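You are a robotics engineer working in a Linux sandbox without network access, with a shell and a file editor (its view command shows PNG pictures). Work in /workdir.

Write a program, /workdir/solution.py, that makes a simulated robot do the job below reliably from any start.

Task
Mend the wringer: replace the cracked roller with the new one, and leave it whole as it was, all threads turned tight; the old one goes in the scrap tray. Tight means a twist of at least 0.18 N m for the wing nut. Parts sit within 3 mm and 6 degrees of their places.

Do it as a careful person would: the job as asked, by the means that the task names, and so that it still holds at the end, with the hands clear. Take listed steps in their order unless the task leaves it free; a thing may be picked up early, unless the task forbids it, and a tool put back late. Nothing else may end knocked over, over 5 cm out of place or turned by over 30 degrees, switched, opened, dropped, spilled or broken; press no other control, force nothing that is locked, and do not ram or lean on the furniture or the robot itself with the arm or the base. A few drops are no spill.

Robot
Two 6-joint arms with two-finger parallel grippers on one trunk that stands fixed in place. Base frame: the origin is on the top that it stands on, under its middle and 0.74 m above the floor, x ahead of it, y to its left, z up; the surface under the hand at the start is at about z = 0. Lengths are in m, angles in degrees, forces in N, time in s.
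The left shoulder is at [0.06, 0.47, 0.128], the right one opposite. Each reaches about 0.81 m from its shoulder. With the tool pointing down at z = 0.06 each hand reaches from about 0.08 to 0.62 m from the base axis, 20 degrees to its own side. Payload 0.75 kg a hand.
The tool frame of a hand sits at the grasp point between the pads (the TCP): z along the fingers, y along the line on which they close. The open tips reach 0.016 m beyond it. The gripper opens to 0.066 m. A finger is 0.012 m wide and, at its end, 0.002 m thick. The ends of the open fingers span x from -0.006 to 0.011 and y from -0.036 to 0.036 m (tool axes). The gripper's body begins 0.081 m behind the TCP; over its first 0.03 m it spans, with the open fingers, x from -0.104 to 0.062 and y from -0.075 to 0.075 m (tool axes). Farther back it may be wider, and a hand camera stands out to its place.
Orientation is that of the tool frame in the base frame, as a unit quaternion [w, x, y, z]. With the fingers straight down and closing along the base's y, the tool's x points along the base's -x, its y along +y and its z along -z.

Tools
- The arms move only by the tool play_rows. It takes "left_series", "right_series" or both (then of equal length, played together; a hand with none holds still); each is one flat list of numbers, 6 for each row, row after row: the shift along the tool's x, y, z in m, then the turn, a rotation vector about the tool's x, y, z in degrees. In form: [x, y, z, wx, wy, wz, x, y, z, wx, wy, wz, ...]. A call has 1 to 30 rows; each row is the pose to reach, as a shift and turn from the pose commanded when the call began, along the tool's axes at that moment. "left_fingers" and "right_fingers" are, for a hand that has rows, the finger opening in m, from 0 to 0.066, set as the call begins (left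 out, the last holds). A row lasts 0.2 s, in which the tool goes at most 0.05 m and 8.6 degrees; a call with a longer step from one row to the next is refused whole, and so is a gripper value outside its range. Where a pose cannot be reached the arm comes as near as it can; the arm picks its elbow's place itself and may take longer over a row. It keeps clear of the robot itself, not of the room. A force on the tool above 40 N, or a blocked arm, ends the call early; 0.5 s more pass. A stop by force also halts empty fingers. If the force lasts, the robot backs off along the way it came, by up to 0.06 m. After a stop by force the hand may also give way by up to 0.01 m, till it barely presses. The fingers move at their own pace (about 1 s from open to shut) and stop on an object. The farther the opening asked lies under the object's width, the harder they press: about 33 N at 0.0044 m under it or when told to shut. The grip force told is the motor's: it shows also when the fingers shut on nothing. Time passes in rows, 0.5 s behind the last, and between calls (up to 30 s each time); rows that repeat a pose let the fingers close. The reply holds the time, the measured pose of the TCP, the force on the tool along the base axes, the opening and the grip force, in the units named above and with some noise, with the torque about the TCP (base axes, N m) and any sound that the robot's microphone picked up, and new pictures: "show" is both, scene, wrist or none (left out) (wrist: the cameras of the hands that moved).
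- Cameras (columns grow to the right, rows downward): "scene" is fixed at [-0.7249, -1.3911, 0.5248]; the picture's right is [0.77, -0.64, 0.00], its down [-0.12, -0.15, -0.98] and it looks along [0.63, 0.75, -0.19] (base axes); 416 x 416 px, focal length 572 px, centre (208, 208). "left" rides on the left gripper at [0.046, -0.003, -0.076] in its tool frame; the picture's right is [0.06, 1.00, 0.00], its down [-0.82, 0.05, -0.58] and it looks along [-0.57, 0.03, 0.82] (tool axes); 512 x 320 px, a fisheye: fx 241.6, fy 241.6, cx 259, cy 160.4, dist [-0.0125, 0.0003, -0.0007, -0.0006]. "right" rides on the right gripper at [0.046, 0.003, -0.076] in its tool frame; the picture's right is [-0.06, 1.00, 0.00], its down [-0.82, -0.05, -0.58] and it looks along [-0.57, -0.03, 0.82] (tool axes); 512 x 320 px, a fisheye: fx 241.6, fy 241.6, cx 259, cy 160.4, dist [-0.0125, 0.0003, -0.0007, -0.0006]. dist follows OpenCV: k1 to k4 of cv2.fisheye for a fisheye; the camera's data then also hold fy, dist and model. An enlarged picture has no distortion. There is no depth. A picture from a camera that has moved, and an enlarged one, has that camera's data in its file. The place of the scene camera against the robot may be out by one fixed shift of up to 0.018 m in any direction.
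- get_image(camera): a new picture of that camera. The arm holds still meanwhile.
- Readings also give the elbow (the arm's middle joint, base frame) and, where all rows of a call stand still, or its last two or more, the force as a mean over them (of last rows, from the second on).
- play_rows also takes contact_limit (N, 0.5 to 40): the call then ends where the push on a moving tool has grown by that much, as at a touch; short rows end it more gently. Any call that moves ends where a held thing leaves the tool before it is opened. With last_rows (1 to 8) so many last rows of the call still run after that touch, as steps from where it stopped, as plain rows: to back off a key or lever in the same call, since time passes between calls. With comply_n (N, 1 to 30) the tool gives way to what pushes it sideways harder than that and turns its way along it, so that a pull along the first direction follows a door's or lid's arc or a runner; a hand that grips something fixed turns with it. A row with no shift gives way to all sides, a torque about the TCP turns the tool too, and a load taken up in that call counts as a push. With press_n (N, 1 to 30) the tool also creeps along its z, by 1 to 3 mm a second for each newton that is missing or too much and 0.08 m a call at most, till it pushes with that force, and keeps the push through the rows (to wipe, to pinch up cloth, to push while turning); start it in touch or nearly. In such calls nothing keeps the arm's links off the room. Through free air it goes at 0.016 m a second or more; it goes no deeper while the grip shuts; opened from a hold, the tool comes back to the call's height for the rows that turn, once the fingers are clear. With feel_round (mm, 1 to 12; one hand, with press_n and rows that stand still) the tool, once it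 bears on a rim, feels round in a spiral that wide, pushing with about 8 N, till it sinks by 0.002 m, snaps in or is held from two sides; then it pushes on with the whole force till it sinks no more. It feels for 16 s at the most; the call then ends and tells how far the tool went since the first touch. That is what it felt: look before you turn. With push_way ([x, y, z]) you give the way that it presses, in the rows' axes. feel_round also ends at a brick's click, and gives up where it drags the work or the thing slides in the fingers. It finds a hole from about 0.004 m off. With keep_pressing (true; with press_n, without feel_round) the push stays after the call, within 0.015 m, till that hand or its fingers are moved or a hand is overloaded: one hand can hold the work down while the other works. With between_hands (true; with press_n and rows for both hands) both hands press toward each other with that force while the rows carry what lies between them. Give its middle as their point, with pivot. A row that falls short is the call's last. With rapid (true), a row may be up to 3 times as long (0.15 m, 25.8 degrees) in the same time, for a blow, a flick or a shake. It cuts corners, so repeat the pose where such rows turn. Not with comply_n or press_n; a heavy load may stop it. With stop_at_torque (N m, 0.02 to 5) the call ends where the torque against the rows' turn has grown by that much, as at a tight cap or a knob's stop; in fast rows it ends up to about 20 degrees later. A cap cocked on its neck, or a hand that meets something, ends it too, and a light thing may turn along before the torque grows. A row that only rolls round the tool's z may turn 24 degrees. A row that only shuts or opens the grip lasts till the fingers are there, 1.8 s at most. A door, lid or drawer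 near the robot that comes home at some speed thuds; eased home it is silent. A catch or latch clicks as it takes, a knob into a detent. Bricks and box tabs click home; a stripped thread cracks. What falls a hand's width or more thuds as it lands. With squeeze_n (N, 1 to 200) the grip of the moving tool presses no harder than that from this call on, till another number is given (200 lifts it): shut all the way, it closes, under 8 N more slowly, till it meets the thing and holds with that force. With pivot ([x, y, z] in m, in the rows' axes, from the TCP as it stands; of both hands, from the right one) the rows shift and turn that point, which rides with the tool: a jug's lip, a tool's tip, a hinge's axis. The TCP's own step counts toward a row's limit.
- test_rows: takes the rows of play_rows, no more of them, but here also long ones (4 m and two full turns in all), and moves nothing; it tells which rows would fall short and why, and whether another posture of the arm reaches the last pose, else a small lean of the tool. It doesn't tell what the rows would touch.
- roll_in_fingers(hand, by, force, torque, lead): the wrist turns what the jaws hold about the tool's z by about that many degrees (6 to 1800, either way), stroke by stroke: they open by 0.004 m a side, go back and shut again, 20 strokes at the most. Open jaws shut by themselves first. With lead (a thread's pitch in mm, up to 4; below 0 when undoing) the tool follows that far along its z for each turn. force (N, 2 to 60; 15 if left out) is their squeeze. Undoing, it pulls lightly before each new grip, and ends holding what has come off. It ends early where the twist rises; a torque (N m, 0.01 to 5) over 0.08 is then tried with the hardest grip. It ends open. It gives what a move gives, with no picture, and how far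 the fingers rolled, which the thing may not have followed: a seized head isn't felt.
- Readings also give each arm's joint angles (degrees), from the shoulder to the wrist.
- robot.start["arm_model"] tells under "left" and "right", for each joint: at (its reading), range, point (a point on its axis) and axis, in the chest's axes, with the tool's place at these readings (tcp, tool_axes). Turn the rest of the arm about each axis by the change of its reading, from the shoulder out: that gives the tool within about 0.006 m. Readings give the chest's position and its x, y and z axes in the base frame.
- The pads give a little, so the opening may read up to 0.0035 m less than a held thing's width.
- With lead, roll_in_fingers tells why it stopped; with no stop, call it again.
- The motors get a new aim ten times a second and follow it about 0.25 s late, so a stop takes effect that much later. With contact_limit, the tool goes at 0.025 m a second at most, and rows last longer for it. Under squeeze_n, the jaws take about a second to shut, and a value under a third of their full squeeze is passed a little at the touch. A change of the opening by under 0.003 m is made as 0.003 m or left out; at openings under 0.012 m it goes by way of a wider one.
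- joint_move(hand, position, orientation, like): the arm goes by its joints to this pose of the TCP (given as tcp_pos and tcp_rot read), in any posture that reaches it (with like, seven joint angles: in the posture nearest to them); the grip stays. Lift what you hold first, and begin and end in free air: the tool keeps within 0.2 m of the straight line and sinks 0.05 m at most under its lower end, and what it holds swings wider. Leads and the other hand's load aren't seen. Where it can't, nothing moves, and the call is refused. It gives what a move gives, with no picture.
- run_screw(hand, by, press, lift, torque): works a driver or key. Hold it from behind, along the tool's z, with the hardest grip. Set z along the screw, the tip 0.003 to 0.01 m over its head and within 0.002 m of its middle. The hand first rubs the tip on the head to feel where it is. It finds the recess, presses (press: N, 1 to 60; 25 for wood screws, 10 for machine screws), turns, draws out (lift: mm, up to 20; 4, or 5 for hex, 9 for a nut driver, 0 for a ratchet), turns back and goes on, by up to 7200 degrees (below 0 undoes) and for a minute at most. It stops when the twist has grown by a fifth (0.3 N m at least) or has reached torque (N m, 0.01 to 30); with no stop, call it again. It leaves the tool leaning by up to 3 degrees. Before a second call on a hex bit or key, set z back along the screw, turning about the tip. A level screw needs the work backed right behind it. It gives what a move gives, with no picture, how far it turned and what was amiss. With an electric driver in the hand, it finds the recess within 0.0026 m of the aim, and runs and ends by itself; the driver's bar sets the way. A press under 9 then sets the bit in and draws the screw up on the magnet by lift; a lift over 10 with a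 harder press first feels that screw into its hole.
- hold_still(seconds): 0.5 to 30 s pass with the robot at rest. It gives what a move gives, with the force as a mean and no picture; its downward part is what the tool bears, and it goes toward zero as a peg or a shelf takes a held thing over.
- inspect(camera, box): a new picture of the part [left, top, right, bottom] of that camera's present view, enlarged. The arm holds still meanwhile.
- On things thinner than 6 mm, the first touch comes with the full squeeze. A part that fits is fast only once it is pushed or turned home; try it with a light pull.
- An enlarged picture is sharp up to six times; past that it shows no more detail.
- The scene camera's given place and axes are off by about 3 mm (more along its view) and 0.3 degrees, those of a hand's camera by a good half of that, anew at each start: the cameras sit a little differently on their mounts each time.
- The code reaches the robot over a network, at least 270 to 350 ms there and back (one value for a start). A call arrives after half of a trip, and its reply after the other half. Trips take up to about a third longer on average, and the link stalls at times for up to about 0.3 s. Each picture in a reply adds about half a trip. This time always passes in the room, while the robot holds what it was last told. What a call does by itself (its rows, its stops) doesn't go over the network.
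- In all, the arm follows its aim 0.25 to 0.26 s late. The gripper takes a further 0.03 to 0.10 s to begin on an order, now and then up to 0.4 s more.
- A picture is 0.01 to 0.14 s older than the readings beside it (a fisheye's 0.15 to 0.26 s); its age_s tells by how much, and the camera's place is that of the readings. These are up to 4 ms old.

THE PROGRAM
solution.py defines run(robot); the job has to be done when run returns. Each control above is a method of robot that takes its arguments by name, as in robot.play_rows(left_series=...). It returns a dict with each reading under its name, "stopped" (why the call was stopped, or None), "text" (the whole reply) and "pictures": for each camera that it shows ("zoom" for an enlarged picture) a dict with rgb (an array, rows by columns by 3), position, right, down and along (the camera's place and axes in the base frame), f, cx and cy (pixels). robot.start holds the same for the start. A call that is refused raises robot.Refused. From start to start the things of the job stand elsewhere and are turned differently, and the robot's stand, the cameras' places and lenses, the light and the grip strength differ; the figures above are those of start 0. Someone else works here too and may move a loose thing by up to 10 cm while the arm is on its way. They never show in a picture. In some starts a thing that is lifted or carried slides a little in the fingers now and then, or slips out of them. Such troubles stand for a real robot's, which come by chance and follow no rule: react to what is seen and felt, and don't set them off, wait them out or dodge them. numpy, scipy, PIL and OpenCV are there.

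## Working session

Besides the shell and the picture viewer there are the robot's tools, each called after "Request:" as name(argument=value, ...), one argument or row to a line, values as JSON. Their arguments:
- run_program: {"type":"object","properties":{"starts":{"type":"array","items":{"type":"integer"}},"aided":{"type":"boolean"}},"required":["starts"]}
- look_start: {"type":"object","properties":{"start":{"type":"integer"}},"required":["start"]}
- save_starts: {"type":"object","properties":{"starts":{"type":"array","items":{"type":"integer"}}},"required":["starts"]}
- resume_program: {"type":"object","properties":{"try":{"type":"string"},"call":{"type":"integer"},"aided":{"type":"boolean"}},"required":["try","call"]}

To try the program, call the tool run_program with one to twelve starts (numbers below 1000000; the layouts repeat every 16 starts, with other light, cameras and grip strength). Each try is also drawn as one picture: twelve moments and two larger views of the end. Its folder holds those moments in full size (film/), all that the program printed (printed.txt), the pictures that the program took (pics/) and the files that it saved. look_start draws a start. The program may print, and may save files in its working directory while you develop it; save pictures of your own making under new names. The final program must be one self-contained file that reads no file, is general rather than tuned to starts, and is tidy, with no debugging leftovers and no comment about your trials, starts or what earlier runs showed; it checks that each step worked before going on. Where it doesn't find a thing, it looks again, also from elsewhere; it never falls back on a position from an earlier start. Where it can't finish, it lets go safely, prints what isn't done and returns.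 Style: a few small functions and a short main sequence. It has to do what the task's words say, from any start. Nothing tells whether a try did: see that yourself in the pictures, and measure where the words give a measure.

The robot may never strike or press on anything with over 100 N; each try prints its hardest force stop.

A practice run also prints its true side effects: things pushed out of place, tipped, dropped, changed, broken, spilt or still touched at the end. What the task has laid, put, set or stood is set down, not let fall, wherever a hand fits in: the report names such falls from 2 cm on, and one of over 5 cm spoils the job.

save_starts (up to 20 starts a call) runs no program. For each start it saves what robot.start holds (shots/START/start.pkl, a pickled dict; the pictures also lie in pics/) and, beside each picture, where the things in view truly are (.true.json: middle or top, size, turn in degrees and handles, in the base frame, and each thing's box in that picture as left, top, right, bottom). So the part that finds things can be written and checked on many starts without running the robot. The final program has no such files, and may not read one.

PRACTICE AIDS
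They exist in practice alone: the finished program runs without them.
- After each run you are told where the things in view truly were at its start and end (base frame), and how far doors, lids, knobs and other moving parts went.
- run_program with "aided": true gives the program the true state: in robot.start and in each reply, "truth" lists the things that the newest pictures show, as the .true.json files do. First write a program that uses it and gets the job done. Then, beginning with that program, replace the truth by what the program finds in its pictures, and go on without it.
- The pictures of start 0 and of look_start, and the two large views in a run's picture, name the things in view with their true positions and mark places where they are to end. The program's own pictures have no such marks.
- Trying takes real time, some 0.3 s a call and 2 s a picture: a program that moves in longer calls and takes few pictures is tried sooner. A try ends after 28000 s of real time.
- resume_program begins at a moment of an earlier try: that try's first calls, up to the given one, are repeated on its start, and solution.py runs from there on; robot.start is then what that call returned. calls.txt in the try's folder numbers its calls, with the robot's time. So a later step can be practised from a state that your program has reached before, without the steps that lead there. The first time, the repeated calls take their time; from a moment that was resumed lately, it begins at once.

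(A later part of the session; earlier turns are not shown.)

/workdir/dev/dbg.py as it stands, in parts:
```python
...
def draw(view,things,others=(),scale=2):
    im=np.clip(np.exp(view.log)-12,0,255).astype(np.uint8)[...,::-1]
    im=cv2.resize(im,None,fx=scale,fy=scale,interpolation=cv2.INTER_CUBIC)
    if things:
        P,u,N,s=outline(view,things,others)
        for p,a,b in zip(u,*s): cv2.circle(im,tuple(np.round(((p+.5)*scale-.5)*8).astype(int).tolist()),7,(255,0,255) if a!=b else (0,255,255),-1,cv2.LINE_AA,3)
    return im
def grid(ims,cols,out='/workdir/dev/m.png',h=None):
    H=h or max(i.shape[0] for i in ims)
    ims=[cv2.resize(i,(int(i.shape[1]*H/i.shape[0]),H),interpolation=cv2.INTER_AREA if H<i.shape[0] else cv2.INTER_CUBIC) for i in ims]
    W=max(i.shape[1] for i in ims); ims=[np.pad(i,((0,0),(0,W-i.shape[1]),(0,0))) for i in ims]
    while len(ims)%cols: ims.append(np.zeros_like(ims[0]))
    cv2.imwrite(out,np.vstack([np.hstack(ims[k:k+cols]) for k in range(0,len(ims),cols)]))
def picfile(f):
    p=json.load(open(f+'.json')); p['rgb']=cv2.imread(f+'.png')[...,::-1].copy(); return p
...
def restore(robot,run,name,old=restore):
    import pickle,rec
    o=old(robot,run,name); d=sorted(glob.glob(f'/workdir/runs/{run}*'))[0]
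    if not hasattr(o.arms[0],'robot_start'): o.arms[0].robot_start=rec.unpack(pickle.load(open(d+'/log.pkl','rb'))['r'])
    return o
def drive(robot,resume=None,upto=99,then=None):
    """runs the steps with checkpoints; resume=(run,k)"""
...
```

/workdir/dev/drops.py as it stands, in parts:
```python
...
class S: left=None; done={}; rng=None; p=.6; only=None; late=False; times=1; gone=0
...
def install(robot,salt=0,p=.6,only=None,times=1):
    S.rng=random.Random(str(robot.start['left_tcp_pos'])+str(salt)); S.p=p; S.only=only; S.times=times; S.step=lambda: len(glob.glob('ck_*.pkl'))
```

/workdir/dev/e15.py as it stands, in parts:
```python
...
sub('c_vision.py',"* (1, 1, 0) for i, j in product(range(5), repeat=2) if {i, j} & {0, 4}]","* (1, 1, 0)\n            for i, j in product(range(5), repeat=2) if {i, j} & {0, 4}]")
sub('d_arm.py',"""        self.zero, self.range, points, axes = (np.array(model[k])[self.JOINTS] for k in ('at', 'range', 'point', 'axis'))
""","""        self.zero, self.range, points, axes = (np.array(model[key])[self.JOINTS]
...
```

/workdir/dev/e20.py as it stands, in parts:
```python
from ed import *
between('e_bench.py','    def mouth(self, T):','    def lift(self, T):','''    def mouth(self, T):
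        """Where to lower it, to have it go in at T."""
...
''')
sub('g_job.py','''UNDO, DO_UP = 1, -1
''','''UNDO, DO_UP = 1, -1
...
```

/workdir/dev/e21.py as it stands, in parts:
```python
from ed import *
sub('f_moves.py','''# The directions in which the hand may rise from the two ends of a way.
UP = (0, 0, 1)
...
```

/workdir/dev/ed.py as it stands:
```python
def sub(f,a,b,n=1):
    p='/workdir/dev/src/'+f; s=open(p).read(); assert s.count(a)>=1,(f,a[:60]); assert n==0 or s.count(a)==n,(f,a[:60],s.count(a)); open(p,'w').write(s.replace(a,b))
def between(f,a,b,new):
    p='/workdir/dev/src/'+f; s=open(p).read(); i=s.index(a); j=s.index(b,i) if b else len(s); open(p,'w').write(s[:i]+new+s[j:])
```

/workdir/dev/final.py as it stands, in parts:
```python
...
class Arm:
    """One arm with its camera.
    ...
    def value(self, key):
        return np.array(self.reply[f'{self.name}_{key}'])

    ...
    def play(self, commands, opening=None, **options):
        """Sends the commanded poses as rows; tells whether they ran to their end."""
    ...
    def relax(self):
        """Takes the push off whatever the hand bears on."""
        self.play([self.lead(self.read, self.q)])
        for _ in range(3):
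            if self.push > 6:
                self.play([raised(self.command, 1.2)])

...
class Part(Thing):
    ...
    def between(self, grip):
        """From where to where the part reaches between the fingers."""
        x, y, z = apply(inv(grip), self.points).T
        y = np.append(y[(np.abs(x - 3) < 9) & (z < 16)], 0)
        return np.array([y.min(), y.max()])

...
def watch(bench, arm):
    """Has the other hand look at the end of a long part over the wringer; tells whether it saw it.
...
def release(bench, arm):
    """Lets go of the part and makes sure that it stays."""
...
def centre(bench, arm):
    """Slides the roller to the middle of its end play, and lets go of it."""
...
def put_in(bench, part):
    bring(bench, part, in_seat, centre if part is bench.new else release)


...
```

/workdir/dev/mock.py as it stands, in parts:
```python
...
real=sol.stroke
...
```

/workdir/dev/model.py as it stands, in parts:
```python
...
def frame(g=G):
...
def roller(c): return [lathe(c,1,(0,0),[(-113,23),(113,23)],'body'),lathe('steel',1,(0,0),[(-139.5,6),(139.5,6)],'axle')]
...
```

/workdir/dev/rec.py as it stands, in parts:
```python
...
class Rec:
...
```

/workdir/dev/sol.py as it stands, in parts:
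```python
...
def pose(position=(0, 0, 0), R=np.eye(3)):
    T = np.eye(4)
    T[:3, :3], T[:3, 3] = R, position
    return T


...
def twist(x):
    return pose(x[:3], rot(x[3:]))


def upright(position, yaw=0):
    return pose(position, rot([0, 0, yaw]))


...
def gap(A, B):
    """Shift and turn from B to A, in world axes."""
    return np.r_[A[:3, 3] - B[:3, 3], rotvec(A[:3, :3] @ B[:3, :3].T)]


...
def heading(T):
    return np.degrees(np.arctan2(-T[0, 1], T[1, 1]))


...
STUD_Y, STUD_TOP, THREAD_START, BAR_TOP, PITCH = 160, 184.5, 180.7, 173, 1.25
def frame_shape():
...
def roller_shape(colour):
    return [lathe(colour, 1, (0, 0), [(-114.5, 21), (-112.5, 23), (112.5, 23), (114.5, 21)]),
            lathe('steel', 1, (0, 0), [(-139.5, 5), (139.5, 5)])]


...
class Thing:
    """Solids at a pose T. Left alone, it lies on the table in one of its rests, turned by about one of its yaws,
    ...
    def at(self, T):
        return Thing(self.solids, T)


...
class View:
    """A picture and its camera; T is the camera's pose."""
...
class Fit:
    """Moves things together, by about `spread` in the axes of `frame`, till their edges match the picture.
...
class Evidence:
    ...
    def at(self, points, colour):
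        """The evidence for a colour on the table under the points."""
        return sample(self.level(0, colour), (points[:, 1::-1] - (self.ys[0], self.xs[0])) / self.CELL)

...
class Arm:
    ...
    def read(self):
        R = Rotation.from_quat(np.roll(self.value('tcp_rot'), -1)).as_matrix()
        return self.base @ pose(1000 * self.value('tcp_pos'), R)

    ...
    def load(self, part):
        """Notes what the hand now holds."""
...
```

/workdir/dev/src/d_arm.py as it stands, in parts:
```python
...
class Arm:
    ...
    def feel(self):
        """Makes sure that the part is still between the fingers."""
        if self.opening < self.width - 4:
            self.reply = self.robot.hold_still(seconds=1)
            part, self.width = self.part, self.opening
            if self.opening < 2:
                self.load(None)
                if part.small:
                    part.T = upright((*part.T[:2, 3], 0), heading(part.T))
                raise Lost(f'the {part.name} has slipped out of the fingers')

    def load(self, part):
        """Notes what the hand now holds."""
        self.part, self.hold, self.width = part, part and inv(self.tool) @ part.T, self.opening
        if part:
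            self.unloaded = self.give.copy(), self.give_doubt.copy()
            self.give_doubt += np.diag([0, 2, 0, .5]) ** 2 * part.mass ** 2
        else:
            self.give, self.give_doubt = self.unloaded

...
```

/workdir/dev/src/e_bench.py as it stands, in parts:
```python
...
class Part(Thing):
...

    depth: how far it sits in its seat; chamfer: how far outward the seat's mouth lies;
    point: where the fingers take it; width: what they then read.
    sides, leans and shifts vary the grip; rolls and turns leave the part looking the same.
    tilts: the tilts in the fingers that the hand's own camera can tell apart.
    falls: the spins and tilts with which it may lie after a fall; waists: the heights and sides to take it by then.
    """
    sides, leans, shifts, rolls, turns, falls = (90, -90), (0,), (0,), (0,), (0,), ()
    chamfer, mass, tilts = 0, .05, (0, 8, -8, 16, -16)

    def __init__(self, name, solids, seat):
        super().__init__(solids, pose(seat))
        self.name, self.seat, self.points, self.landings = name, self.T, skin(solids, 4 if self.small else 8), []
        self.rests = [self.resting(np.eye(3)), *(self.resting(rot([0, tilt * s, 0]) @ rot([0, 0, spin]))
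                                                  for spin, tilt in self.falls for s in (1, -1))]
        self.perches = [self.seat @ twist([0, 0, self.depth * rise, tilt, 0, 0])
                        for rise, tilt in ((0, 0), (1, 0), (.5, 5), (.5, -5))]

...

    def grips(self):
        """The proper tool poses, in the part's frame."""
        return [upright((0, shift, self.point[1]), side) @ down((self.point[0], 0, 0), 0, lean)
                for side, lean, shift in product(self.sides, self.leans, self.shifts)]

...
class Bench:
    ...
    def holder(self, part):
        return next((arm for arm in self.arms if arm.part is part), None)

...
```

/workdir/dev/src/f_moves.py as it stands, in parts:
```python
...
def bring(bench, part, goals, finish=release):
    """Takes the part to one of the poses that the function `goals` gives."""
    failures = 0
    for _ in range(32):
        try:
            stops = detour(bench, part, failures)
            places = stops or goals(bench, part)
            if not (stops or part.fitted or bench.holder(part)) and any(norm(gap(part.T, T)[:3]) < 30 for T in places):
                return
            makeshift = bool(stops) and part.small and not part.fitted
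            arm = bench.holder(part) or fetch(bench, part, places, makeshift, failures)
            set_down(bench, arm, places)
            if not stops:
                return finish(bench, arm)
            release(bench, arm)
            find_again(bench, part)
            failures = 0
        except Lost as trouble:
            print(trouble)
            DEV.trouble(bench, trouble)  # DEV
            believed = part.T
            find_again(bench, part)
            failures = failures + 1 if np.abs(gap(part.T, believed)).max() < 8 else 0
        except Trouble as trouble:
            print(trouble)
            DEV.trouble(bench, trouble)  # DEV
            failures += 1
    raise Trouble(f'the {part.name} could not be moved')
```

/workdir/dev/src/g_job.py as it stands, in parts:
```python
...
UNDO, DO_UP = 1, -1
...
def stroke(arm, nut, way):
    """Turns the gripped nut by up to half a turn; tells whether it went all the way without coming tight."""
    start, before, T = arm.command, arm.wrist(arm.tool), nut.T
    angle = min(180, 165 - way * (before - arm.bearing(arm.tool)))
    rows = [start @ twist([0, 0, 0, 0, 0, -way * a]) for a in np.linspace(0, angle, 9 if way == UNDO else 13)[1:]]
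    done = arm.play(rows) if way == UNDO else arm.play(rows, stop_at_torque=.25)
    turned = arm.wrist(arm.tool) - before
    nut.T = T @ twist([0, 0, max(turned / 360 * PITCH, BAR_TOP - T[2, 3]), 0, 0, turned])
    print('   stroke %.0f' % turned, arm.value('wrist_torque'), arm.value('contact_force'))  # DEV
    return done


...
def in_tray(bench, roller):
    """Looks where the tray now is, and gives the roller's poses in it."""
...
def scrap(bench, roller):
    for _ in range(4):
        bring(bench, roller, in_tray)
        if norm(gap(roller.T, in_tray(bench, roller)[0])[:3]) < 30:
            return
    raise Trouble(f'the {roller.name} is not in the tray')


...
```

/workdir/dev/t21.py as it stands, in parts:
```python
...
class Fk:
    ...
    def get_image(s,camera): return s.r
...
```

```bash
cd /workdir && python3 - <<'E'
for r,hi in (('037_start3022',367),('037_start3019',420)):
    L=[l.split() for l in open(f'runs/{r}/calls.txt')][:hi]
    t=0; out=''
    for n,c,_,name in L:
        d=float(c)-t; t=float(c)
        out+= (f'\n{n}:' if name=='get_image' and (len(out)-out.rfind('\n')>150) else '') + {'get_image':f' |','inspect':' z','hold_still':' HOLD'}.get(name,f' {d:.1f}')
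    print(r,out,'\n')
E
```

```text
037_start3022  3.0 2.9 2.8 | 4.3 | 2.2 | 4.2 | 4.6 | 6.7 | 3.2 2.8 | 3.8 | 2.1 | 4.2 | 4.7 | 6.9 | 3.1 3.1 | 2.8 | 3.6 | 3.3 | 3.4 | 2.8 | 3.6 | 3.4 | 22.8 | 2.9 2.3 2.3 1.7 2.6 1.6 2.7
54: | 2.0 1.7 2.5 1.7 2.7 | 2.3 2.3 2.2 1.7 2.5 1.7 2.7 | 2.1 2.3 1.7 2.5 1.5 2.7 | 2.1 1.6 2.5 1.6 2.9 | 2.0 1.7 2.5 1.6 2.7 | 2.0 1.7 2.5 1.7 2.7 | 2.0 1.7 2.5 1.6 2.7
99: | 2.3 1.7 2.5 1.6 2.7 | 2.1 2.3 1.7 2.5 1.3 1.1 1.7 2.7 | 2.1 2.3 2.3 1.7 2.4 1.3 1.1 2.1 2.8 | 2.0 2.5 2.3 1.8 2.4 1.3 1.1 2.1 2.7 | 2.2 2.4 2.3 1.7 2.5 1.3 1.3 6.5
143: | z 2.5 2.1 1.9 1.9 1.2 1.1 1.5 2.4 | 4.7 | 2.8 2.3 2.2 1.7 1.1 1.7 1.5 | 2.9 1.7 2.5 1.7 2.8 | 2.0 2.3 2.3 1.7 2.5 1.7 2.7 | 2.0 2.3 2.3 1.7 2.4 1.7 2.6
185: | 2.0 2.3 1.7 2.5 1.7 2.7 | 2.2 2.4 2.3 1.6 2.5 1.7 2.7 | 2.0 2.2 2.3 1.7 2.5 1.7 2.6 | 2.2 2.3 2.3 1.7 2.5 1.7 2.7 | 2.2 1.7 2.4 1.7 2.7 | 2.0 1.7 2.4 1.7 2.7
228: | 2.2 2.3 2.3 1.7 2.4 1.3 1.1 2.1 2.7 | 2.1 1.7 2.5 1.2 1.1 1.9 2.7 | 2.4 2.3 2.3 1.6 2.6 1.2 1.4 6.3 | z 2.5 2.1 1.9 1.1 1.5 2.5 | 5.3 7.6 1.5 | 3.4 2.3 2.3 1.9 1.5 2.5 2.5
275: | 8.1 3.3 | 2.6 2.0 2.0 2.1 1.1 1.4 2.6 | 4.4 4.4 | 3.4 2.4 2.3 1.9 1.6 2.3 2.5 | z 7.7 1.5 | z 2.6 2.1 1.9 1.8 1.2 2.3 2.5 | 5.0 4.4 | 3.5 2.3 1.9 1.5 2.2 2.5
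320: | z 6.4 | z 2.5 2.1 1.9 1.9 1.1 1.7 2.5 | 5.9 | 4.4 | 3.7 | 2.8 | 3.6 | 3.2 | 4.0 | 2.8 | 3.7 | 3.3 | 11.3 5.6 | 3.7 2.3 2.3 1.9 2.0 3.0 2.7 | 10.1 HOLD 18.4 2.4 

037_start3019  2.2 2.8 2.7 | 4.1 | 2.6 | 4.5 | 4.6 | 6.6 | 3.6 2.7 | 4.1 | 2.4 | 4.4 | 4.7 | 6.8 | 2.6 3.1 | 2.7 | 3.5 | 3.1 | 3.3 | 2.8 | 3.5 | 3.1 | 25.3 | 2.6 2.2 1.7 1.1 1.7 1.4
53: | 3.0 2.3 2.3 1.7 2.4 1.6 2.6 | 2.2 2.2 1.7 2.4 1.6 2.7 | 2.2 2.2 2.3 1.6 2.6 1.7 2.6 | 2.2 2.2 2.4 1.6 2.4 1.7 2.6 | 2.2 2.3 2.2 1.6 2.5 1.6 2.6 | 2.1 1.7 2.4 1.6 2.7
98: | 2.4 1.7 2.4 1.6 2.8 | 2.2 2.2 2.3 1.6 2.4 1.7 2.6 | 2.2 2.3 1.6 2.6 1.7 2.6 | 2.2 2.2 2.3 1.6 2.5 1.6 2.6 | 2.2 1.7 2.4 1.2 1.0 1.7 2.6 | 2.2 2.3 2.2 1.7 2.4 1.2 1.3 7.7 2.8
145: | z 2.5 2.2 2.1 1.8 1.8 1.1 1.4 2.5 | 4.7 | 2.7 2.3 2.2 1.7 2.4 1.4 2.6 | 2.2 2.3 2.2 1.7 2.4 1.6 2.6 | 1.9 2.3 2.2 1.6 2.5 1.6 2.6 | 2.1 2.2 2.3 1.6 2.4 1.7 2.8
189: | 2.1 2.2 2.3 1.6 2.4 2.1 2.6 | 2.1 1.6 2.5 1.9 2.6 | 2.1 2.2 1.6 2.5 1.4 2.6 | 2.0 1.7 2.4 1.6 2.8 | 1.9 1.6 2.5 1.6 2.9 | 1.9 1.6 2.5 1.2 1.0 2.1 2.6
230: | 2.0 1.6 2.5 1.2 1.0 1.7 2.6 | 1.9 1.7 2.4 1.3 1.0 1.6 2.7 | 1.9 2.4 2.2 1.6 2.5 1.2 1.2 6.6 | z 2.5 2.0 1.8 1.3 1.4 2.5 | 5.6 4.4 | 3.3 2.2 2.3 1.6 1.6 2.5 2.2
274: | 6.1 | 2.5 2.2 2.3 2.3 1.9 1.8 2.1 1.0 1.4 2.5 | 5.3 4.4 | 3.5 2.3 2.2 2.0 1.4 2.3 2.2 | z 7.6 2.2 | z 2.5 2.0 1.9 1.8 1.0 1.5 2.4 | 5.3 4.3 | 3.4 2.2 2.1 1.4 2.3 2.4
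321: | z 5.7 | z 2.5 2.1 1.6 1.8 2.1 1.0 1.5 2.4 | 5.7 | 4.6 | 3.4 | 2.7 | 3.5 | 3.1 | 3.7 | 2.7 | 3.6 | 3.2 | 10.1 4.3 | 3.3 2.3 2.4 1.6 1.9 2.5 2.7 | 4.1 HOLD 3.4
369: | 2.8 | 3.8 | 3.2 | 5.1 | 3.4 | 3.8 | 3.2 | 7.9 3.0 | 4.5 | 3.7 | 2.5 | 3.6 | 3.1 | 3.7 | 2.8 | 3.6 | 3.2 | 10.5 4.2 | 3.5 2.2 2.3 2.2 2.0 2.4 2.9
415: | 7.7 2.3 | 2.5 1.9 
```

```bash
cd /workdir && sed -n 44,54p runs/037_start3019/calls.txt | tr '\n' ';'; echo; sed -n 152,163p runs/037_start3022/calls.txt | tr '\n' ';'; echo; grep -B3 -A2 "passed its limit" runs/02[3-9]*/detail.txt runs/03*/detail.txt 2>/dev/null | grep -B2 -A1 -A2 "passed its" | grep -v "^--" | cut -c6-170 | grep -B2 -A1 "passed" | grep -c take; python3 - <<'E'
import glob,re
import numpy as np
for f in sorted(glob.glob('runs/02[3-9]_*/detail.txt')+glob.glob('runs/03*/detail.txt')):
    L=open(f).read().splitlines()
    for i,l in enumerate(L):
        if 'passed its limit' in l and 'take' in L[i-1]: print(f,L[i-1],'|',l[:70],'|',L[i+1])
E
cat > solution.py <<'E'
def run(robot):
    print(robot.start['text'])
    robot.get_image(camera='left')
    robot.inspect(camera='left', box=[176, 50, 336, 210])
E
```

```text
44 92.8 s get_image;45 118.1 s play_rows;46 118.5 s get_image;47 121.1 s play_rows;48 123.3 s play_rows;49 125.0 s play_rows;50 126.1 s play_rows;51 127.8 s play_rows;52 129.2 s play_rows;53 129.5 s get_image;54 132.5 s play_rows;
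152 318.2 s play_rows;153 318.6 s get_image;154 323.3 s play_rows;155 323.9 s get_image;156 326.7 s play_rows;157 329.0 s play_rows;158 331.2 s play_rows;159 332.9 s play_rows;160 334.0 s play_rows;161 335.7 s play_rows;162 337.2 s play_rows;163 337.6 s get_image;
0
```

Request:
resume_program(
  try="037_start3019",
  call=50,
  aided=false,
)

```text
start 3019: the program ran to its end; ended at 127 s after 2 calls; force stops 1, the hardest at 52 N; side effects: wr nut0 is still touched; picture: runs/039_start3019/film.png
truly, at the start (base frame, m): new roller middle [0.226, 0.201, 0.031], turned -33.0 degrees; pressure bar middle [0.31, -0.11, 0.165], turned -90.0 degrees; sprung bearing middle [0.31, 0.021, 0.13], turned -90.0 degrees; sprung bearing middle [0.31, -0.242, 0.13], turned -90.0 degrees; wing nut middle [0.31, 0.05, 0.184], turned -90.0 degrees; wing nut middle [0.31, -0.27, 0.184], turned -90.0 degrees; cracked roller middle [0.31, -0.11, 0.102], turned -90.0 degrees; scrap top [0.36, -0.44, 0.004], turned -90.0 degrees; wringer handwheel middle [0.31, -0.14, 0.057], turned to 0.0 degrees (shut 0.0, open 360.0); wringer leaflet middle [0.492, -0.12, 0.133], turned -91.0 degrees; roller cradle middle [0.28, 0.219, 0.021], turned 11.0 degrees
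truly, at the end (base frame, m): new roller middle [0.226, 0.201, 0.031], turned -33.0 degrees; pressure bar middle [0.309, -0.11, 0.165], turned -90.0 degrees; sprung bearing middle [0.31, -0.242, 0.13], turned -90.0 degrees; wing nut middle [0.31, 0.05, 0.184], turned -58.0 degrees; wing nut middle [0.31, -0.27, 0.184], turned -89.0 degrees; cracked roller middle [0.31, -0.11, 0.102], turned -90.0 degrees; scrap top [0.36, -0.44, 0.004], turned -90.0 degrees; wringer handwheel middle [0.31, -0.14, 0.057], turned to 0.0 degrees (shut 0.0, open 360.0); roller cradle middle [0.28, 0.219, 0.021], turned 11.0 degrees; wringer leaflet middle [0.492, -0.12, 0.133], turned -91.0 degrees; scrap tray middle [0.36, -0.44, 0.015], turned -90.0 degrees
truly, parts that move: wringer handwheel turns from 0 (shut) to 360 (open) degrees: 0 at the start, 0 to 0 on the way, 0 at the end
clock: 126.1
left_tcp_pos: [0.3153, 0.052, 0.1963]
left_tcp_rot: [0.003, 0.698, 0.716, 0.029]
left_contact_force: [0.5, 2.1, -2.7]
left_wrist_torque: [-0.12, -0.2, 0.03]
left_grip_width: 0.0162
left_grasp_force: 33.4
left_joint angles: [59.9, 28.0, 0.0, 56.1, -3.3, 96.5, -29.0]
left_elbow: [0.1571, 0.303, 0.3649]
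right_tcp_pos: [0.4175, -0.4832, 0.2971]
right_tcp_rot: [-0.117, -0.004, 0.993, 0.029]
right_contact_force: [-1.2, 0.4, -0.1]
right_wrist_torque: [-0.03, 0.02, 0.0]
right_grip_width: 0.0659
right_grasp_force: 0.1
right_joint angles: [-3.4, 11.0, 0.0, 63.6, 2.7, 119.1, -2.9]
right_elbow: [0.175, -0.4771, 0.411]
left joints allow a turn about the tool's z of: [140.0, -200.0]
chest position: [-0.0001, -0.0001, 0.1281]
chest axes: [[1.0, 0.0, 0.0], [0.0, 1.0, 0.0], [0.0, 0.0, 1.0]]
head pan, tilt: [-9.3, 56.2]
stops so far: 1, the hardest at 52 N
stopped in row 2 (left hand): the force on the tool passed its limit at 52 N (the readings are from after the stop); the commanded pose is now the measured one
```

```bash
cd /workdir && cp dev/old/final37.py solution.py && echo restored
```

```text
restored
```

```bash
cd /workdir && cat > dev/t53.py <<'E'
import sys; sys.path.insert(0,'/workdir/dev')
from dbg import *
import re
for d in sorted(glob.glob('/workdir/runs/02[5-9]_*')+glob.glob('/workdir/runs/03[134]_*')):
    if not glob.glob(d+'/ck_8.pkl'): continue
    try:
        rb=Rec.__new__(Rec); b=restore(rb,d.split('/')[-1],'8')
    except Exception as e: print(d,'x',str(e)[:40]); continue
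    n=rb.n; E=load(d,pics=False); tr=None
    c=[t for t in E[0]['r']['truth'] if t['name']=='pressure bar']
    for e in E:
        for t in e['r'].get('truth',[]):
            if t['name']=='pressure bar' and not c: c=[t]
            if t['name']=='new roller' and e['n']==n: tr=t
    L=open(d+'/detail.txt').read(); L=L[:L.index('== checkpoint 8')].splitlines()[-14:]
    fit=[l for l in L if 'fit new' in l][-1:]
    if tr: print(d[14:],'true %.1f believed %.1f'%((tr['centre'][1]-c[0]['centre'][1])*1000,b.new.T[1,3]), sum('centre' in l for l in L), re.sub(' +',' ',fit[0][17:]) if fit else '')
E
timeout 500 python3 dev/t53.py 2>&1 | cut -c1-130
```

```text
026_start34 true 0.0 believed 0.3 0  [-0.68 1.06 -0.11 0.12 -0. -0.14] 1.00 185
026_start35 true 0.0 believed 1.6 0  [-0.52 0.8 0.22 0.07 -0.01 -0.12] 1.00 182
026_start39 true 1.0 believed 2.5 0  [-0.59 1.63 0.68 0.16 -0.01 0.39] 0.80 178
026_start41 true 1.0 believed 1.5 0  [-0.6 -0.68 -0.63 -0.06 0. -0.06] 0.99 175
026_start45 true 0.0 believed 1.2 0  [-0.06 0.41 0.14 0.03 -0. -0.09] 0.98 185
026_start46 true 0.0 believed -0.8 0  [-1.37 -0.15 -2.64 0.13 0.02 -0.38] 0.88 177
026_start48 true 0.0 believed -0.7 0  [-0.02 0.16 -1.42 0.03 -0.01 -0.02] 1.00 180
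026_start52 true -2.0 believed -1.0 0  [-0.41 0.46 -0.61 0.04 0. -0.01] 0.98 172
026_start58 true -1.0 believed 0.4 0  [-0.56 -0.14 -0.62 0.02 -0. -0.07] 0.99 183
026_start59 true 0.0 believed -0.2 0  [ 0.42 -0.58 0.53 0. 0. -0.28] 0.97 188
026_start60 true -1.0 believed -0.2 0  [-0.08 -0.02 -0.45 -0.04 0. -0.05] 1.00 186
027_start64 true -1.0 believed -0.7 0  [-0.34 -0.46 0.49 0.04 0. 0. ] 0.96 121
027_start65 true -1.0 believed -1.5 0  [-0.16 -0.07 1.28 0.06 0. -0.18] 0.99 175
027_start66 true 0.0 believed 2.1 0  [ 0.08 1.16 1.17 0.21 -0.02 0.25] 0.92 184
027_start68 true 0.0 believed -0.1 0  [-0.57 0.05 -0.71 -0. 0. 0.11] 0.99 177
027_start69 true -3.0 believed -2.8 0  [ 0.1 -0.13 -0.11 -0.01 0. -0.09] 1.00 113
027_start70 true 0.0 believed -0.1 0  [-0.76 -0.76 -0.39 -0.05 -0. 0.03] 0.98 185
027_start72 true 0.0 believed 1.0 0  [ 0.15 0.78 0.25 0.07 -0. -0.03] 0.99 180
027_start75 true 1.0 believed 1.1 0  [-0.3 -0.42 -0.66 -0.02 0. -0.04] 1.00 174
027_start76 true 1.0 believed 0.8 0  [ 0.23 -0.26 -0.68 -0.03 0. 0.05] 1.00 173
027_start77 true -1.0 believed 1.8 0  [-1.95 1.7 -2.76 0.28 0.01 -0.19] 1.00 174
027_start78 true -1.0 believed -0.3 0  [ 0.73 0.83 -0.79 0.07 0. -0.1 ] 1.00 180
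027_start79 true 0.0 believed 0.4 0  [-1.03 -0.34 0.01 -0.06 -0. 0.1 ] 0.97 174
029_start100 true -1.0 believed -1.0 0  [-0.22 -0.33 0.09 -0.01 0. 0.09] 0.98 175
029_start101 true 0.0 believed 0.2 0  [-0.2 0.25 0.84 0.07 -0. -0. ] 0.98 172
029_start103 true 0.0 believed -0.4 3  [-0.41 -0. -0.1 0.01 -0. -1.19] 0.23 113
029_start107 true 1.0 believed 1.1 0  [ 0.04 1. 0.69 0.06 -0. -0.18] 0.96 187
029_start109 true 1.0 believed 0.6 0  [ 0.25 0.28 -0.06 -0.03 -0. -0.01] 0.97 181
029_start110 true 0.0 believed 0.8 5  [-0.66 0.91 -0.64 0.16 -0. -0.01] 1.00 172
029_start111 true 0.0 believed -0.3 0  [-1.28 0.11 -0.97 0. 0. -0.03] 1.00 172
029_start98 true 1.0 believed 0.7 1  [-0.21 0.16 0.35 0.12 -0. 0.01] 0.82 175
031_start100 true 0.0 believed -0.1 0  [-0.43 0.35 0. 0.02 -0. 0.13] 0.99 168
031_start101 true 0.0 believed -0.2 0  [-0.49 -0.04 1.27 0.01 -0. -0.12] 0.99 182
031_start103 true -1.0 believed -0.5 4  [-1.81 0.01 -1.3 0.05 0. -0.28] 0.77 164
031_start107 true 0.0 believed 0.8 0  [-1.14 1.21 0.05 0.11 -0. -0.02] 0.90 114
031_start109 true -1.0 believed 0.6 0  [-0.28 1.12 0.7 0.22 -0.01 0.02] 1.00 173
031_start110 true 1.0 believed -0.5 5  [-1.71 -0.13 -1.65 0.17 -0.01 -0.06] 0.89 169
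031_start111 true 0.0 believed 0.3 7  [-1.32 0.85 -0.99 0.13 -0. 0.05] 0.99 175
031_start98 true 1.0 believed 1.2 4  [-1.18 0.77 -3.48 0.07 0.02 -0.15] 1.00 172
033_start1008 true 0.0 believed 0.8 4  [ 0.51 0.81 0.66 0.11 0. -0.07] 1.00 176
033_start1011 true 1.0 believed 1.1 4  [-0.11 0.73 -0.26 0.01 -0. -0.17] 0.98 117
033_start1017 true -1.0 believed -0.1 1  [-0.9 -0.74 -0.82 -0.05 -0. 0.1 ] 1.00 166
033_start1018 true 2.0 believed 2.0 8  [-0.33 0.95 -1.46 0.03 0. -0.07] 0.99 176
033_start1019 true 1.0 believed -1.0 0  [-1.57 -0.83 -1.57 -0.1 -0.01 -0.84] 0.96 112
034_start204 true 0.0 believed 0.6 4  [-1.15 1.15 -0.09 0.16 -0. 0.03] 0.97 186
034_start205 true 0.0 believed 1.1 3  [-1.55 1.01 -2.98 0.13 0. -0.26] 0.99 171
034_start206 true 0.0 believed 0.8 1  [-1.68 1.02 -0.99 0.16 -0. -0.1 ] 1.00 173
034_start207 true 0.0 believed 0.2 5  [-0.93 0.8 -0.34 0.06 -0. -0.17] 0.98 168
034_start208 true 1.0 believed 1.0 0  [ 0.04 0.65 1.22 0.09 -0.01 -0.12] 1.00 180
034_start211 true -1.0 believed 0.2 0  [ 0.15 0.13 0.36 -0.11 -0. 0.05] 0.99 121
```

```bash
cd /workdir && python3 - <<'E'
for r,lo,hi in (('037_start3018',385,520),):
    L=[l.split() for l in open(f'runs/{r}/calls.txt')]
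    t=float(L[lo-1][1]); out=''
    for n,c,_,name in L[lo:hi]:
        d=float(c)-t; t=float(c)
        out+= (f'\n{n}:' if name=='get_image' and (len(out)-out.rfind('\n')>60) else '') + {'get_image':f' |','inspect':' z','hold_still':' HOLD'}.get(name,f' {d:.1f}')
    print(r,out,'\n')
E
ls runs/037_start3018/pics | grep png | awk -F_ '$1>440 && $1<580' | tr '\n' ' '; grep -B14 "== checkpoint 8" runs/033_start1018/detail.txt | cut -c1-120
```

```text
037_start3018  2.4 | 2.9 | 4.3 | 3.8 | 2.8 | 3.6 | 3.2 | 3.8 | 2.7 | 3.6 | 3.3
407: | 10.7 4.1 | 3.4 2.2 2.3 1.9 1.9 1.9 2.0 | 9.0 3.7 | 2.8 2.2 2.3 2.5
426: | 2.7 2.3 2.2 | 2.6 2.0 2.3 | 2.6 3.7 | 2.7 2.4 2.3 | 2.5 2.3 2.4
445: | 2.8 2.2 2.3 1.8 2.1 2.4 2.1 2.5 2.0 2.1 2.1 | 1.4 1.0 1.5 2.6
462: | 3.0 5.2 | 3.4 2.2 2.4 1.9 1.4 1.9 1.8 | z 7.8 | z 2.5 2.3 2.2
481: | z 2.5 2.3 2.2 2.1 2.1 2.4 2.3 1.7 | z 2.8 2.3 2.2 | z 2.5 2.4 2.2 2.1 2.1 2.1 2.0 1.9 1.9 1.1 1.5 2.5
510: | 5.0 4.5 | 3.5 2.2 2.3 2.2 1.5 1.9 1.8 

442_left.png 444_left.png 446_left.png 448_left.png 450_right.png 453_right.png 455_right.png 457_right.png 460_left.png 468_left.png 472_left.png 477_right.png 481_right.png 485_left.png 488_left.png 492_right.png 497_right.png 509_left.png 514_left.png 517_left.png 526_left.png 527_zoom.png 529_left.png 530_zoom.png 534_left.png 535_zoom.png 544_left.png 545_zoom.png 550_left.png 551_zoom.png 564_left.png 567_right.png 575_right.png 576_zoom.png 579_right.png    lower -7.0 [-0.41  0.39  7.6 ] [ 0.5 -2.9 -3.1]
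   cal left 2 [ 0.07  0.52 -0.3   0.04 -0.18  0.03] 0.64 204
   fit new roller [-0.01  0.83  0.01  0.09  0.02 -0.02] 0.96 238
  set down new roller [-0.24  1.45  0.31 -0.29 -0.31 -0.02] stretch 580 tilt 14
   centre [ -0.2    2.17 104.4 ] [-3.1  6.4 -8.7]
   centre [  0.11   1.15 107.31] [-4.2  8.6 -7.6]
   centre [  1.12  -0.98 113.71] [-5.3 10.9 -7.3]
   centre [  1.12  -1.08 113.71] [-0.5  3.6 -5.7]
   centre [  1.31  -1.69 113.91] [ 0.5 -2.5 -3.9]
   centre [  1.29  -1.5  111.53] [ 2.8 -5.8 -3.9]
   centre [ -0.22   0.94 104.02] [ 4.8 -9.5 -4.1]
   centre [ -0.22   1.05 103.92] [-0.3 -2.2 -6.1]
   cal left 1 [ 0.18  0.05 -0.19 -0.    0.01  0.04] 0.79 330
   fit new roller [-0.33  0.95 -1.46  0.03  0.   -0.07] 0.99 176
== checkpoint 8 at call 465
```

```bash
cd /workdir && cat > dev/t54.py <<'E'
import sys; sys.path.insert(0,'/workdir/dev')
from dbg import *
base=pose([-310,60,0]); frame=Thing(frame_shape()); ims=[]
for n in ('509_left','514_left','517_left','564_left','567_right'):
    v=View(picfile(f'/workdir/runs/037_start3018/pics/{n}'),base); roller=Thing(roller_shape('cream'),pose([0,0,102]))
    best=None
    for g in [np.zeros(6)]+[np.random.default_rng(k).normal(0,[8,8,6,2,2,2]) for k in range(14)]:
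        F=pose(v.T[:3,3]); M=F@twist(g)@inv(F)
        f=Fit(v,[frame.at(M),roller.at(M@roller.T)],[],F,[15,15,15,4,4,4],24)
        if best is None or f.share*f.count>best.share*best.count: best=f
    v.T=inv(best.T)@v.T
    f=Fit(v,[frame],[roller],pose(v.T[:3,3]),[3,3,3,1,1,1],6); v.T=inv(f.T)@v.T
    r=Fit(v,[roller],[frame],roller.T,[1,3,1,.3,.3,.5],8)
    print(n,'frame %.2f %d'%(f.share,f.count),'roller',r.T[:3,3],'%.2f %d'%(r.share,r.count))
    ims.append(draw(v,[frame,roller.at(r.T)],(),1.5))
grid(ims[:4],2)
E
python3 dev/t54.py
```

```text
509_left frame 0.46 356 roller [  0.18  -2.12 103.37] 0.73 194
514_left frame 0.67 384 roller [ -0.24  -1.69 102.13] 0.97 122
517_left frame 0.58 356 roller [ -0.  -0. 102.] 0.00 6
564_left frame 0.74 528 roller [  0.3   -1.12 102.68] 0.98 124
567_right frame 0.35 312 roller [  0.    -0.01 102.  ] 0.00 21
```

View /workdir/dev/m.png

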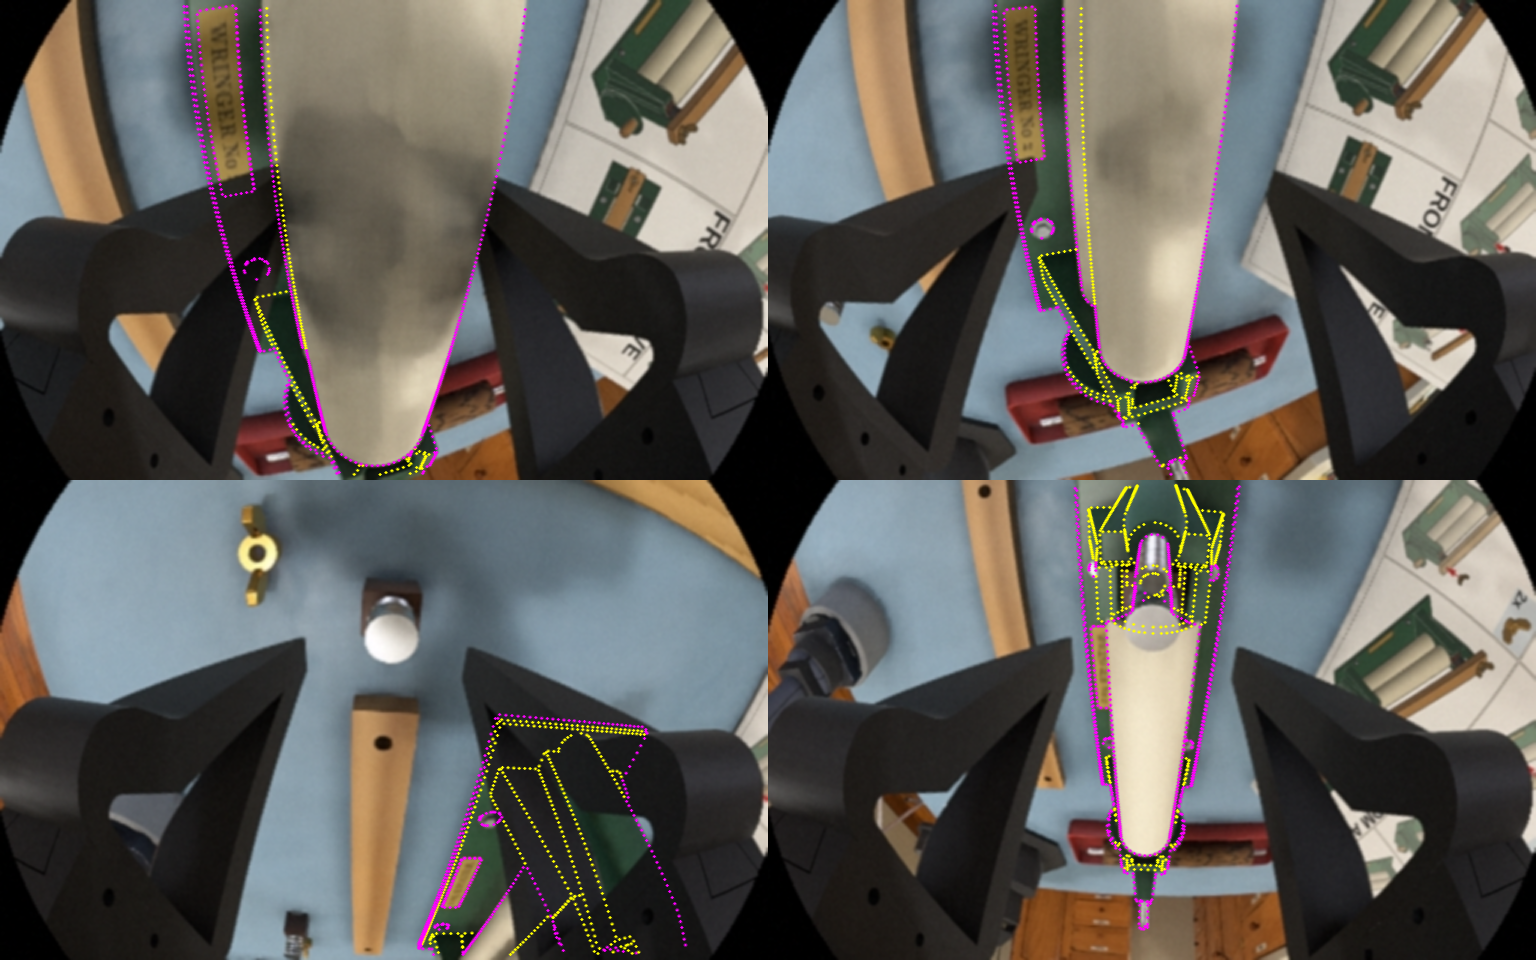

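```bash
cd /workdir && python3 - <<'E'
import cv2,json,numpy as np,glob
for r in ('037_start3016','037_start3019'):
    fs=sorted(glob.glob(f'runs/{r}/pics/*.png'),key=lambda f:int(f.split('/')[-1].split('_')[0]))
    print(r,' '.join(f"{f.split('/')[-1][:-4]}:{json.load(open(f[:-3]+'json'))['position'][2]*1000:.0f}" for f in fs if 455<int(f.split('/')[-1].split('_')[0])<(590 if '3016' in r else 680) and int(f.split('/')[-1].split('_')[0])>(455 if '3016' in r else 520)))
E
cat dev/drops.py | head -50
```

```text
037_start3016 457_right:380 460_right:384 462_right:381 465_left:105 473_left:75 477_left:194 479_left:185 481_left:183 484_left:72 493_left:98 496_left:276 498_left:269 500_left:378 502_left:382 504_left:381 506_left:379 508_right:385 510_right:379 512_right:386 514_right:382 517_left:139 526_left:97 529_left:228 534_right:305 538_right:306 545_left:207 548_left:222 552_right:306 556_right:306 568_left:174 575_left:217 579_left:173 587_left:127 588_zoom:127
037_start3019 524_right:308 528_right:309 531_left:234 535_right:309 537_left:237 541_right:309 544_left:123 553_left:147 557_left:277 559_left:274 561_left:380 563_left:384 565_left:386 567_left:384 569_right:389 571_right:389 573_right:381 575_right:385 578_left:162 587_left:123 590_left:239 595_right:305 599_right:306 602_left:232 606_right:306 608_right:307 618_left:189 623_left:220 627_left:168 634_left:128 635_zoom:128 639_left:248 640_zoom:248 644_left:252 645_zoom:252 657_left:254 660_right:171 669_right:137 670_zoom:137 672_right:261 673_zoom:261 677_right:256 678_zoom:257
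"""dev: lets parts fall at random places of their carries"""
from dbg import *
import random
class S: left=None; done={}; rng=None; p=.6; only=None; late=False; times=1; gone=0
play0,load0=Arm.play,Arm.load
def load(self,part):
    load0(self,part); S.left=None; S.gone=0
    key=part and (part.name,S.step())
    if part and S.done.get(key,0)<S.times:
        S.done[key]=S.done.get(key,0)+1
        if S.rng.random()<S.p and (S.only is None or any(w in part.name for w in S.only)):
            u=S.rng.random(); S.late=u>.6; S.left=S.rng.uniform(0,45) if S.late else S.rng.uniform(5,70) if u<.35 else S.rng.uniform(70,300)
def play(self,commands,opening=None,**o):
    if self.part and S.left is not None and not o:
        d=np.array([norm(gap(B,A)[:3]) for A,B in zip([self.command,*commands],commands)]); c=np.cumsum(d)
        hit=np.flatnonzero((c[-1]-c<S.left+1)&(c[-1]>120) if S.late else S.gone+c>S.left); S.gone+=c[-1]
        if len(hit):
            k=min(hit[0],max(0,len(commands)-3)); S.left=None; part=self.part
            if k: play0(self,commands[:k])
            self.part=None; print(f'DROP {part.name} at',part.T[:3,3].round(),'call',self.robot.n)
            play0(self,commands[k:k+3],min(66,self.opening+9)); self.part=part; part.T=self.tool@self.hold
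            self.part=None; play0(self,[self.command],0); self.part=part
            self.feel(); return False
    return play0(self,commands,opening,**o)
Arm.play,Arm.load=play,load
def install(robot,salt=0,p=.6,only=None,times=1):
    S.rng=random.Random(str(robot.start['left_tcp_pos'])+str(salt)); S.p=p; S.only=only; S.times=times; S.step=lambda: len(glob.glob('ck_*.pkl'))
```

```bash
cd /workdir && python3 - <<'E'
import cv2,json,numpy as np,glob
fs=[f'runs/037_start3016/pics/{n}.png' for n in ('473_left','477_left','481_left','493_left')]+[f'runs/037_start3019/pics/{n}.png' for n in ('524_right','531_left','535_right','553_left')]
ims=[]
for f in fs:
    im=cv2.resize(cv2.imread(f),(512,320)); j=json.load(open(f[:-3]+'json'))
    cv2.putText(im,f[14:18]+' '+f.split('/')[-1]+' '+str(np.round(j['position'],3)),(4,16),0,.45,(0,0,255),1)
    ims.append(im)
cv2.imwrite('dev/m.png',np.vstack([np.hstack(ims[i:i+2]) for i in range(0,8,2)]))
E
```

```text
(no output)
```

View /workdir/dev/m.png

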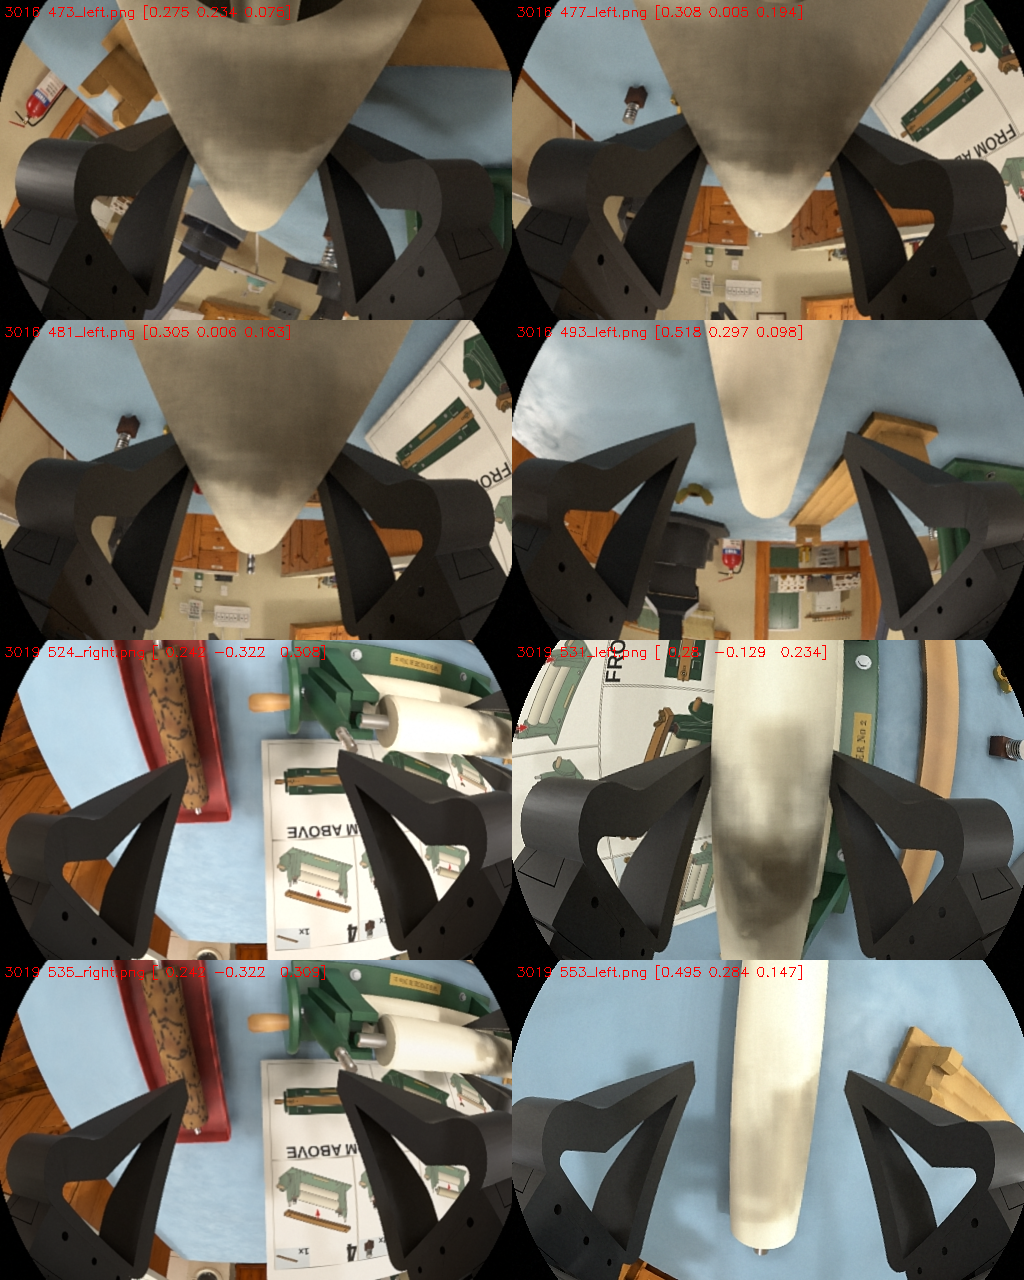

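```bash
cd /workdir && cp -r dev/src dev/old/src37 && cat > dev/e22.py <<'E'
from ed import *
sub('d_arm.py','''                self.load(None)
                if part.small:
                    part.T = upright((*part.T[:2, 3], 0), heading(part.T))
''','''                self.load(None)
                part.fall()
''')
sub('d_arm.py','''        if part:
            self.unloaded = self.give.copy(), self.give_doubt.copy()
''','''        if part:
            part.dropped = False
            self.unloaded = self.give.copy(), self.give_doubt.copy()
''')
sub('e_bench.py','''    chamfer, mass, tilts = 0, .05, (0, 8, -8, 16, -16)
''','''    chamfer, mass, tilts, dropped = 0, .05, (0, 8, -8, 16, -16), False
''')
sub('e_bench.py','''    def grips(self):
''','''    def fall(self):
        """Guesses where it has fallen: a small part to the table, a long one at least down to the studs."""
        height = 0 if self.small else min(self.T[2, 3], STUD_TOP + 10)
        self.T, self.dropped = upright((*self.T[:2, 3], height), heading(self.T)), True

    def lies_at(self, places):
        return any(norm(gap(self.T, T)[:2]) < 38 and abs(gap(self.T, T)[2]) < 10 for T in places)

    def grips(self):
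''')
sub('f_moves.py','''    """Takes the part to one of the poses that the function `goals` gives."""
''','''    """Takes the part to one of the poses that the function `goals` gives; one that fell there is set down anew."""
''')
sub('f_moves.py','''            if not (stops or part.fitted or bench.holder(part)) and any(norm(gap(part.T, T)[:3]) < 30 for T in places):
''','''            if part.lies_at(places) and not (stops or part.fitted or bench.holder(part) or part.dropped and failures < 7):
''')
sub('g_job.py','''        if norm(gap(roller.T, in_tray(bench, roller)[0])[:3]) < 30:
''','''        if roller.lies_at(in_tray(bench, roller)):
''')
sub('g_job.py','''    rows = [start @ twist([0, 0, 0, 0, 0, -way * a]) for a in np.linspace(0, angle, 9 if way == UNDO else 13)[1:]]
''','''    count = 12 if way == DO_UP else 8 if T[2, 3] > BAR_TOP + .2 else 30  # a tight nut is broken loose slowly
    rows = [start @ twist([0, 0, 0, 0, 0, -way * a]) for a in np.linspace(0, angle, count + 1)[1:]]
''')
E
cd dev && python3 e22.py && grep -n -A10 "^def centre" src/g_job.py
```

```text
192:def centre(bench, arm):
193-    """Slides the roller to the middle of its end play, and lets go of it."""
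194-    arm.relax()
195-    for _ in range(8):
196-        if abs(arm.part.T[1, 3]) > .7:
197-            arm.play([pose((0, -np.clip(arm.part.T[1, 3], -1.5, 1.5), 0)) @ arm.command])
198-            print('   centre', arm.part.T[:3, 3], arm.value('contact_force'))  # DEV
199-    release(bench, arm)
200-
201-
202-def put_in(bench, part):
```

```bash
cd /workdir/dev && cat > e23.py <<'E'
from ed import *
between('g_job.py','def centre(bench, arm):','def put_in(','''def centre(bench, arm):
    """Slides the roller to the middle of its end play, as the other hand sees it, and lets go of it."""
    arm.relax()
    for _ in range(8):
        print('   before', arm.part.T[:3, 3], DEV.robot and DEV.robot.n)  # DEV
        watch(bench, arm)
        print('   centre', arm.part.T[:3, 3], arm.value('contact_force'))  # DEV
        if abs(arm.part.T[1, 3]) < .7:
            break
        arm.play([pose((0, -np.clip(arm.part.T[1, 3], -1.5, 1.5), 0)) @ arm.command])
    release(bench, arm)


''')
E
python3 e23.py && python3 build.py && awk 'length>120' final.py | head; cd .. && cat > solution.py <<'E'
import sys; sys.path.insert(0,'/workdir/dev')
from dbg import *
import drops
def run(robot):
    drops.install(robot,only=['cracked'],p=1)
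    def load(self,part,real=drops.load):
        real(self,part)
        if drops.S.left is not None: drops.S.late=True; drops.S.left=drops.S.rng.uniform(30,190)
    Arm.load=load
    drive(robot,upto=8)
E
OMP_NUM_THREADS=1 python3 dev/mock.py q 14 2>&1 | tail -5 | cut -c1-150
```

```text
            if part.lies_at(places) and not (stops or part.fitted or bench.holder(part) or part.dropped and failures < 7):
===== 14 27s robot 1188 s
Traceback (most recent call last):
  File "/workdir/dev/mock.py", line 50, in dry
  File "/workdir/dev/sol.py", line 1519, in tighten
sol.Trouble: the left wing nut does not come tight
```

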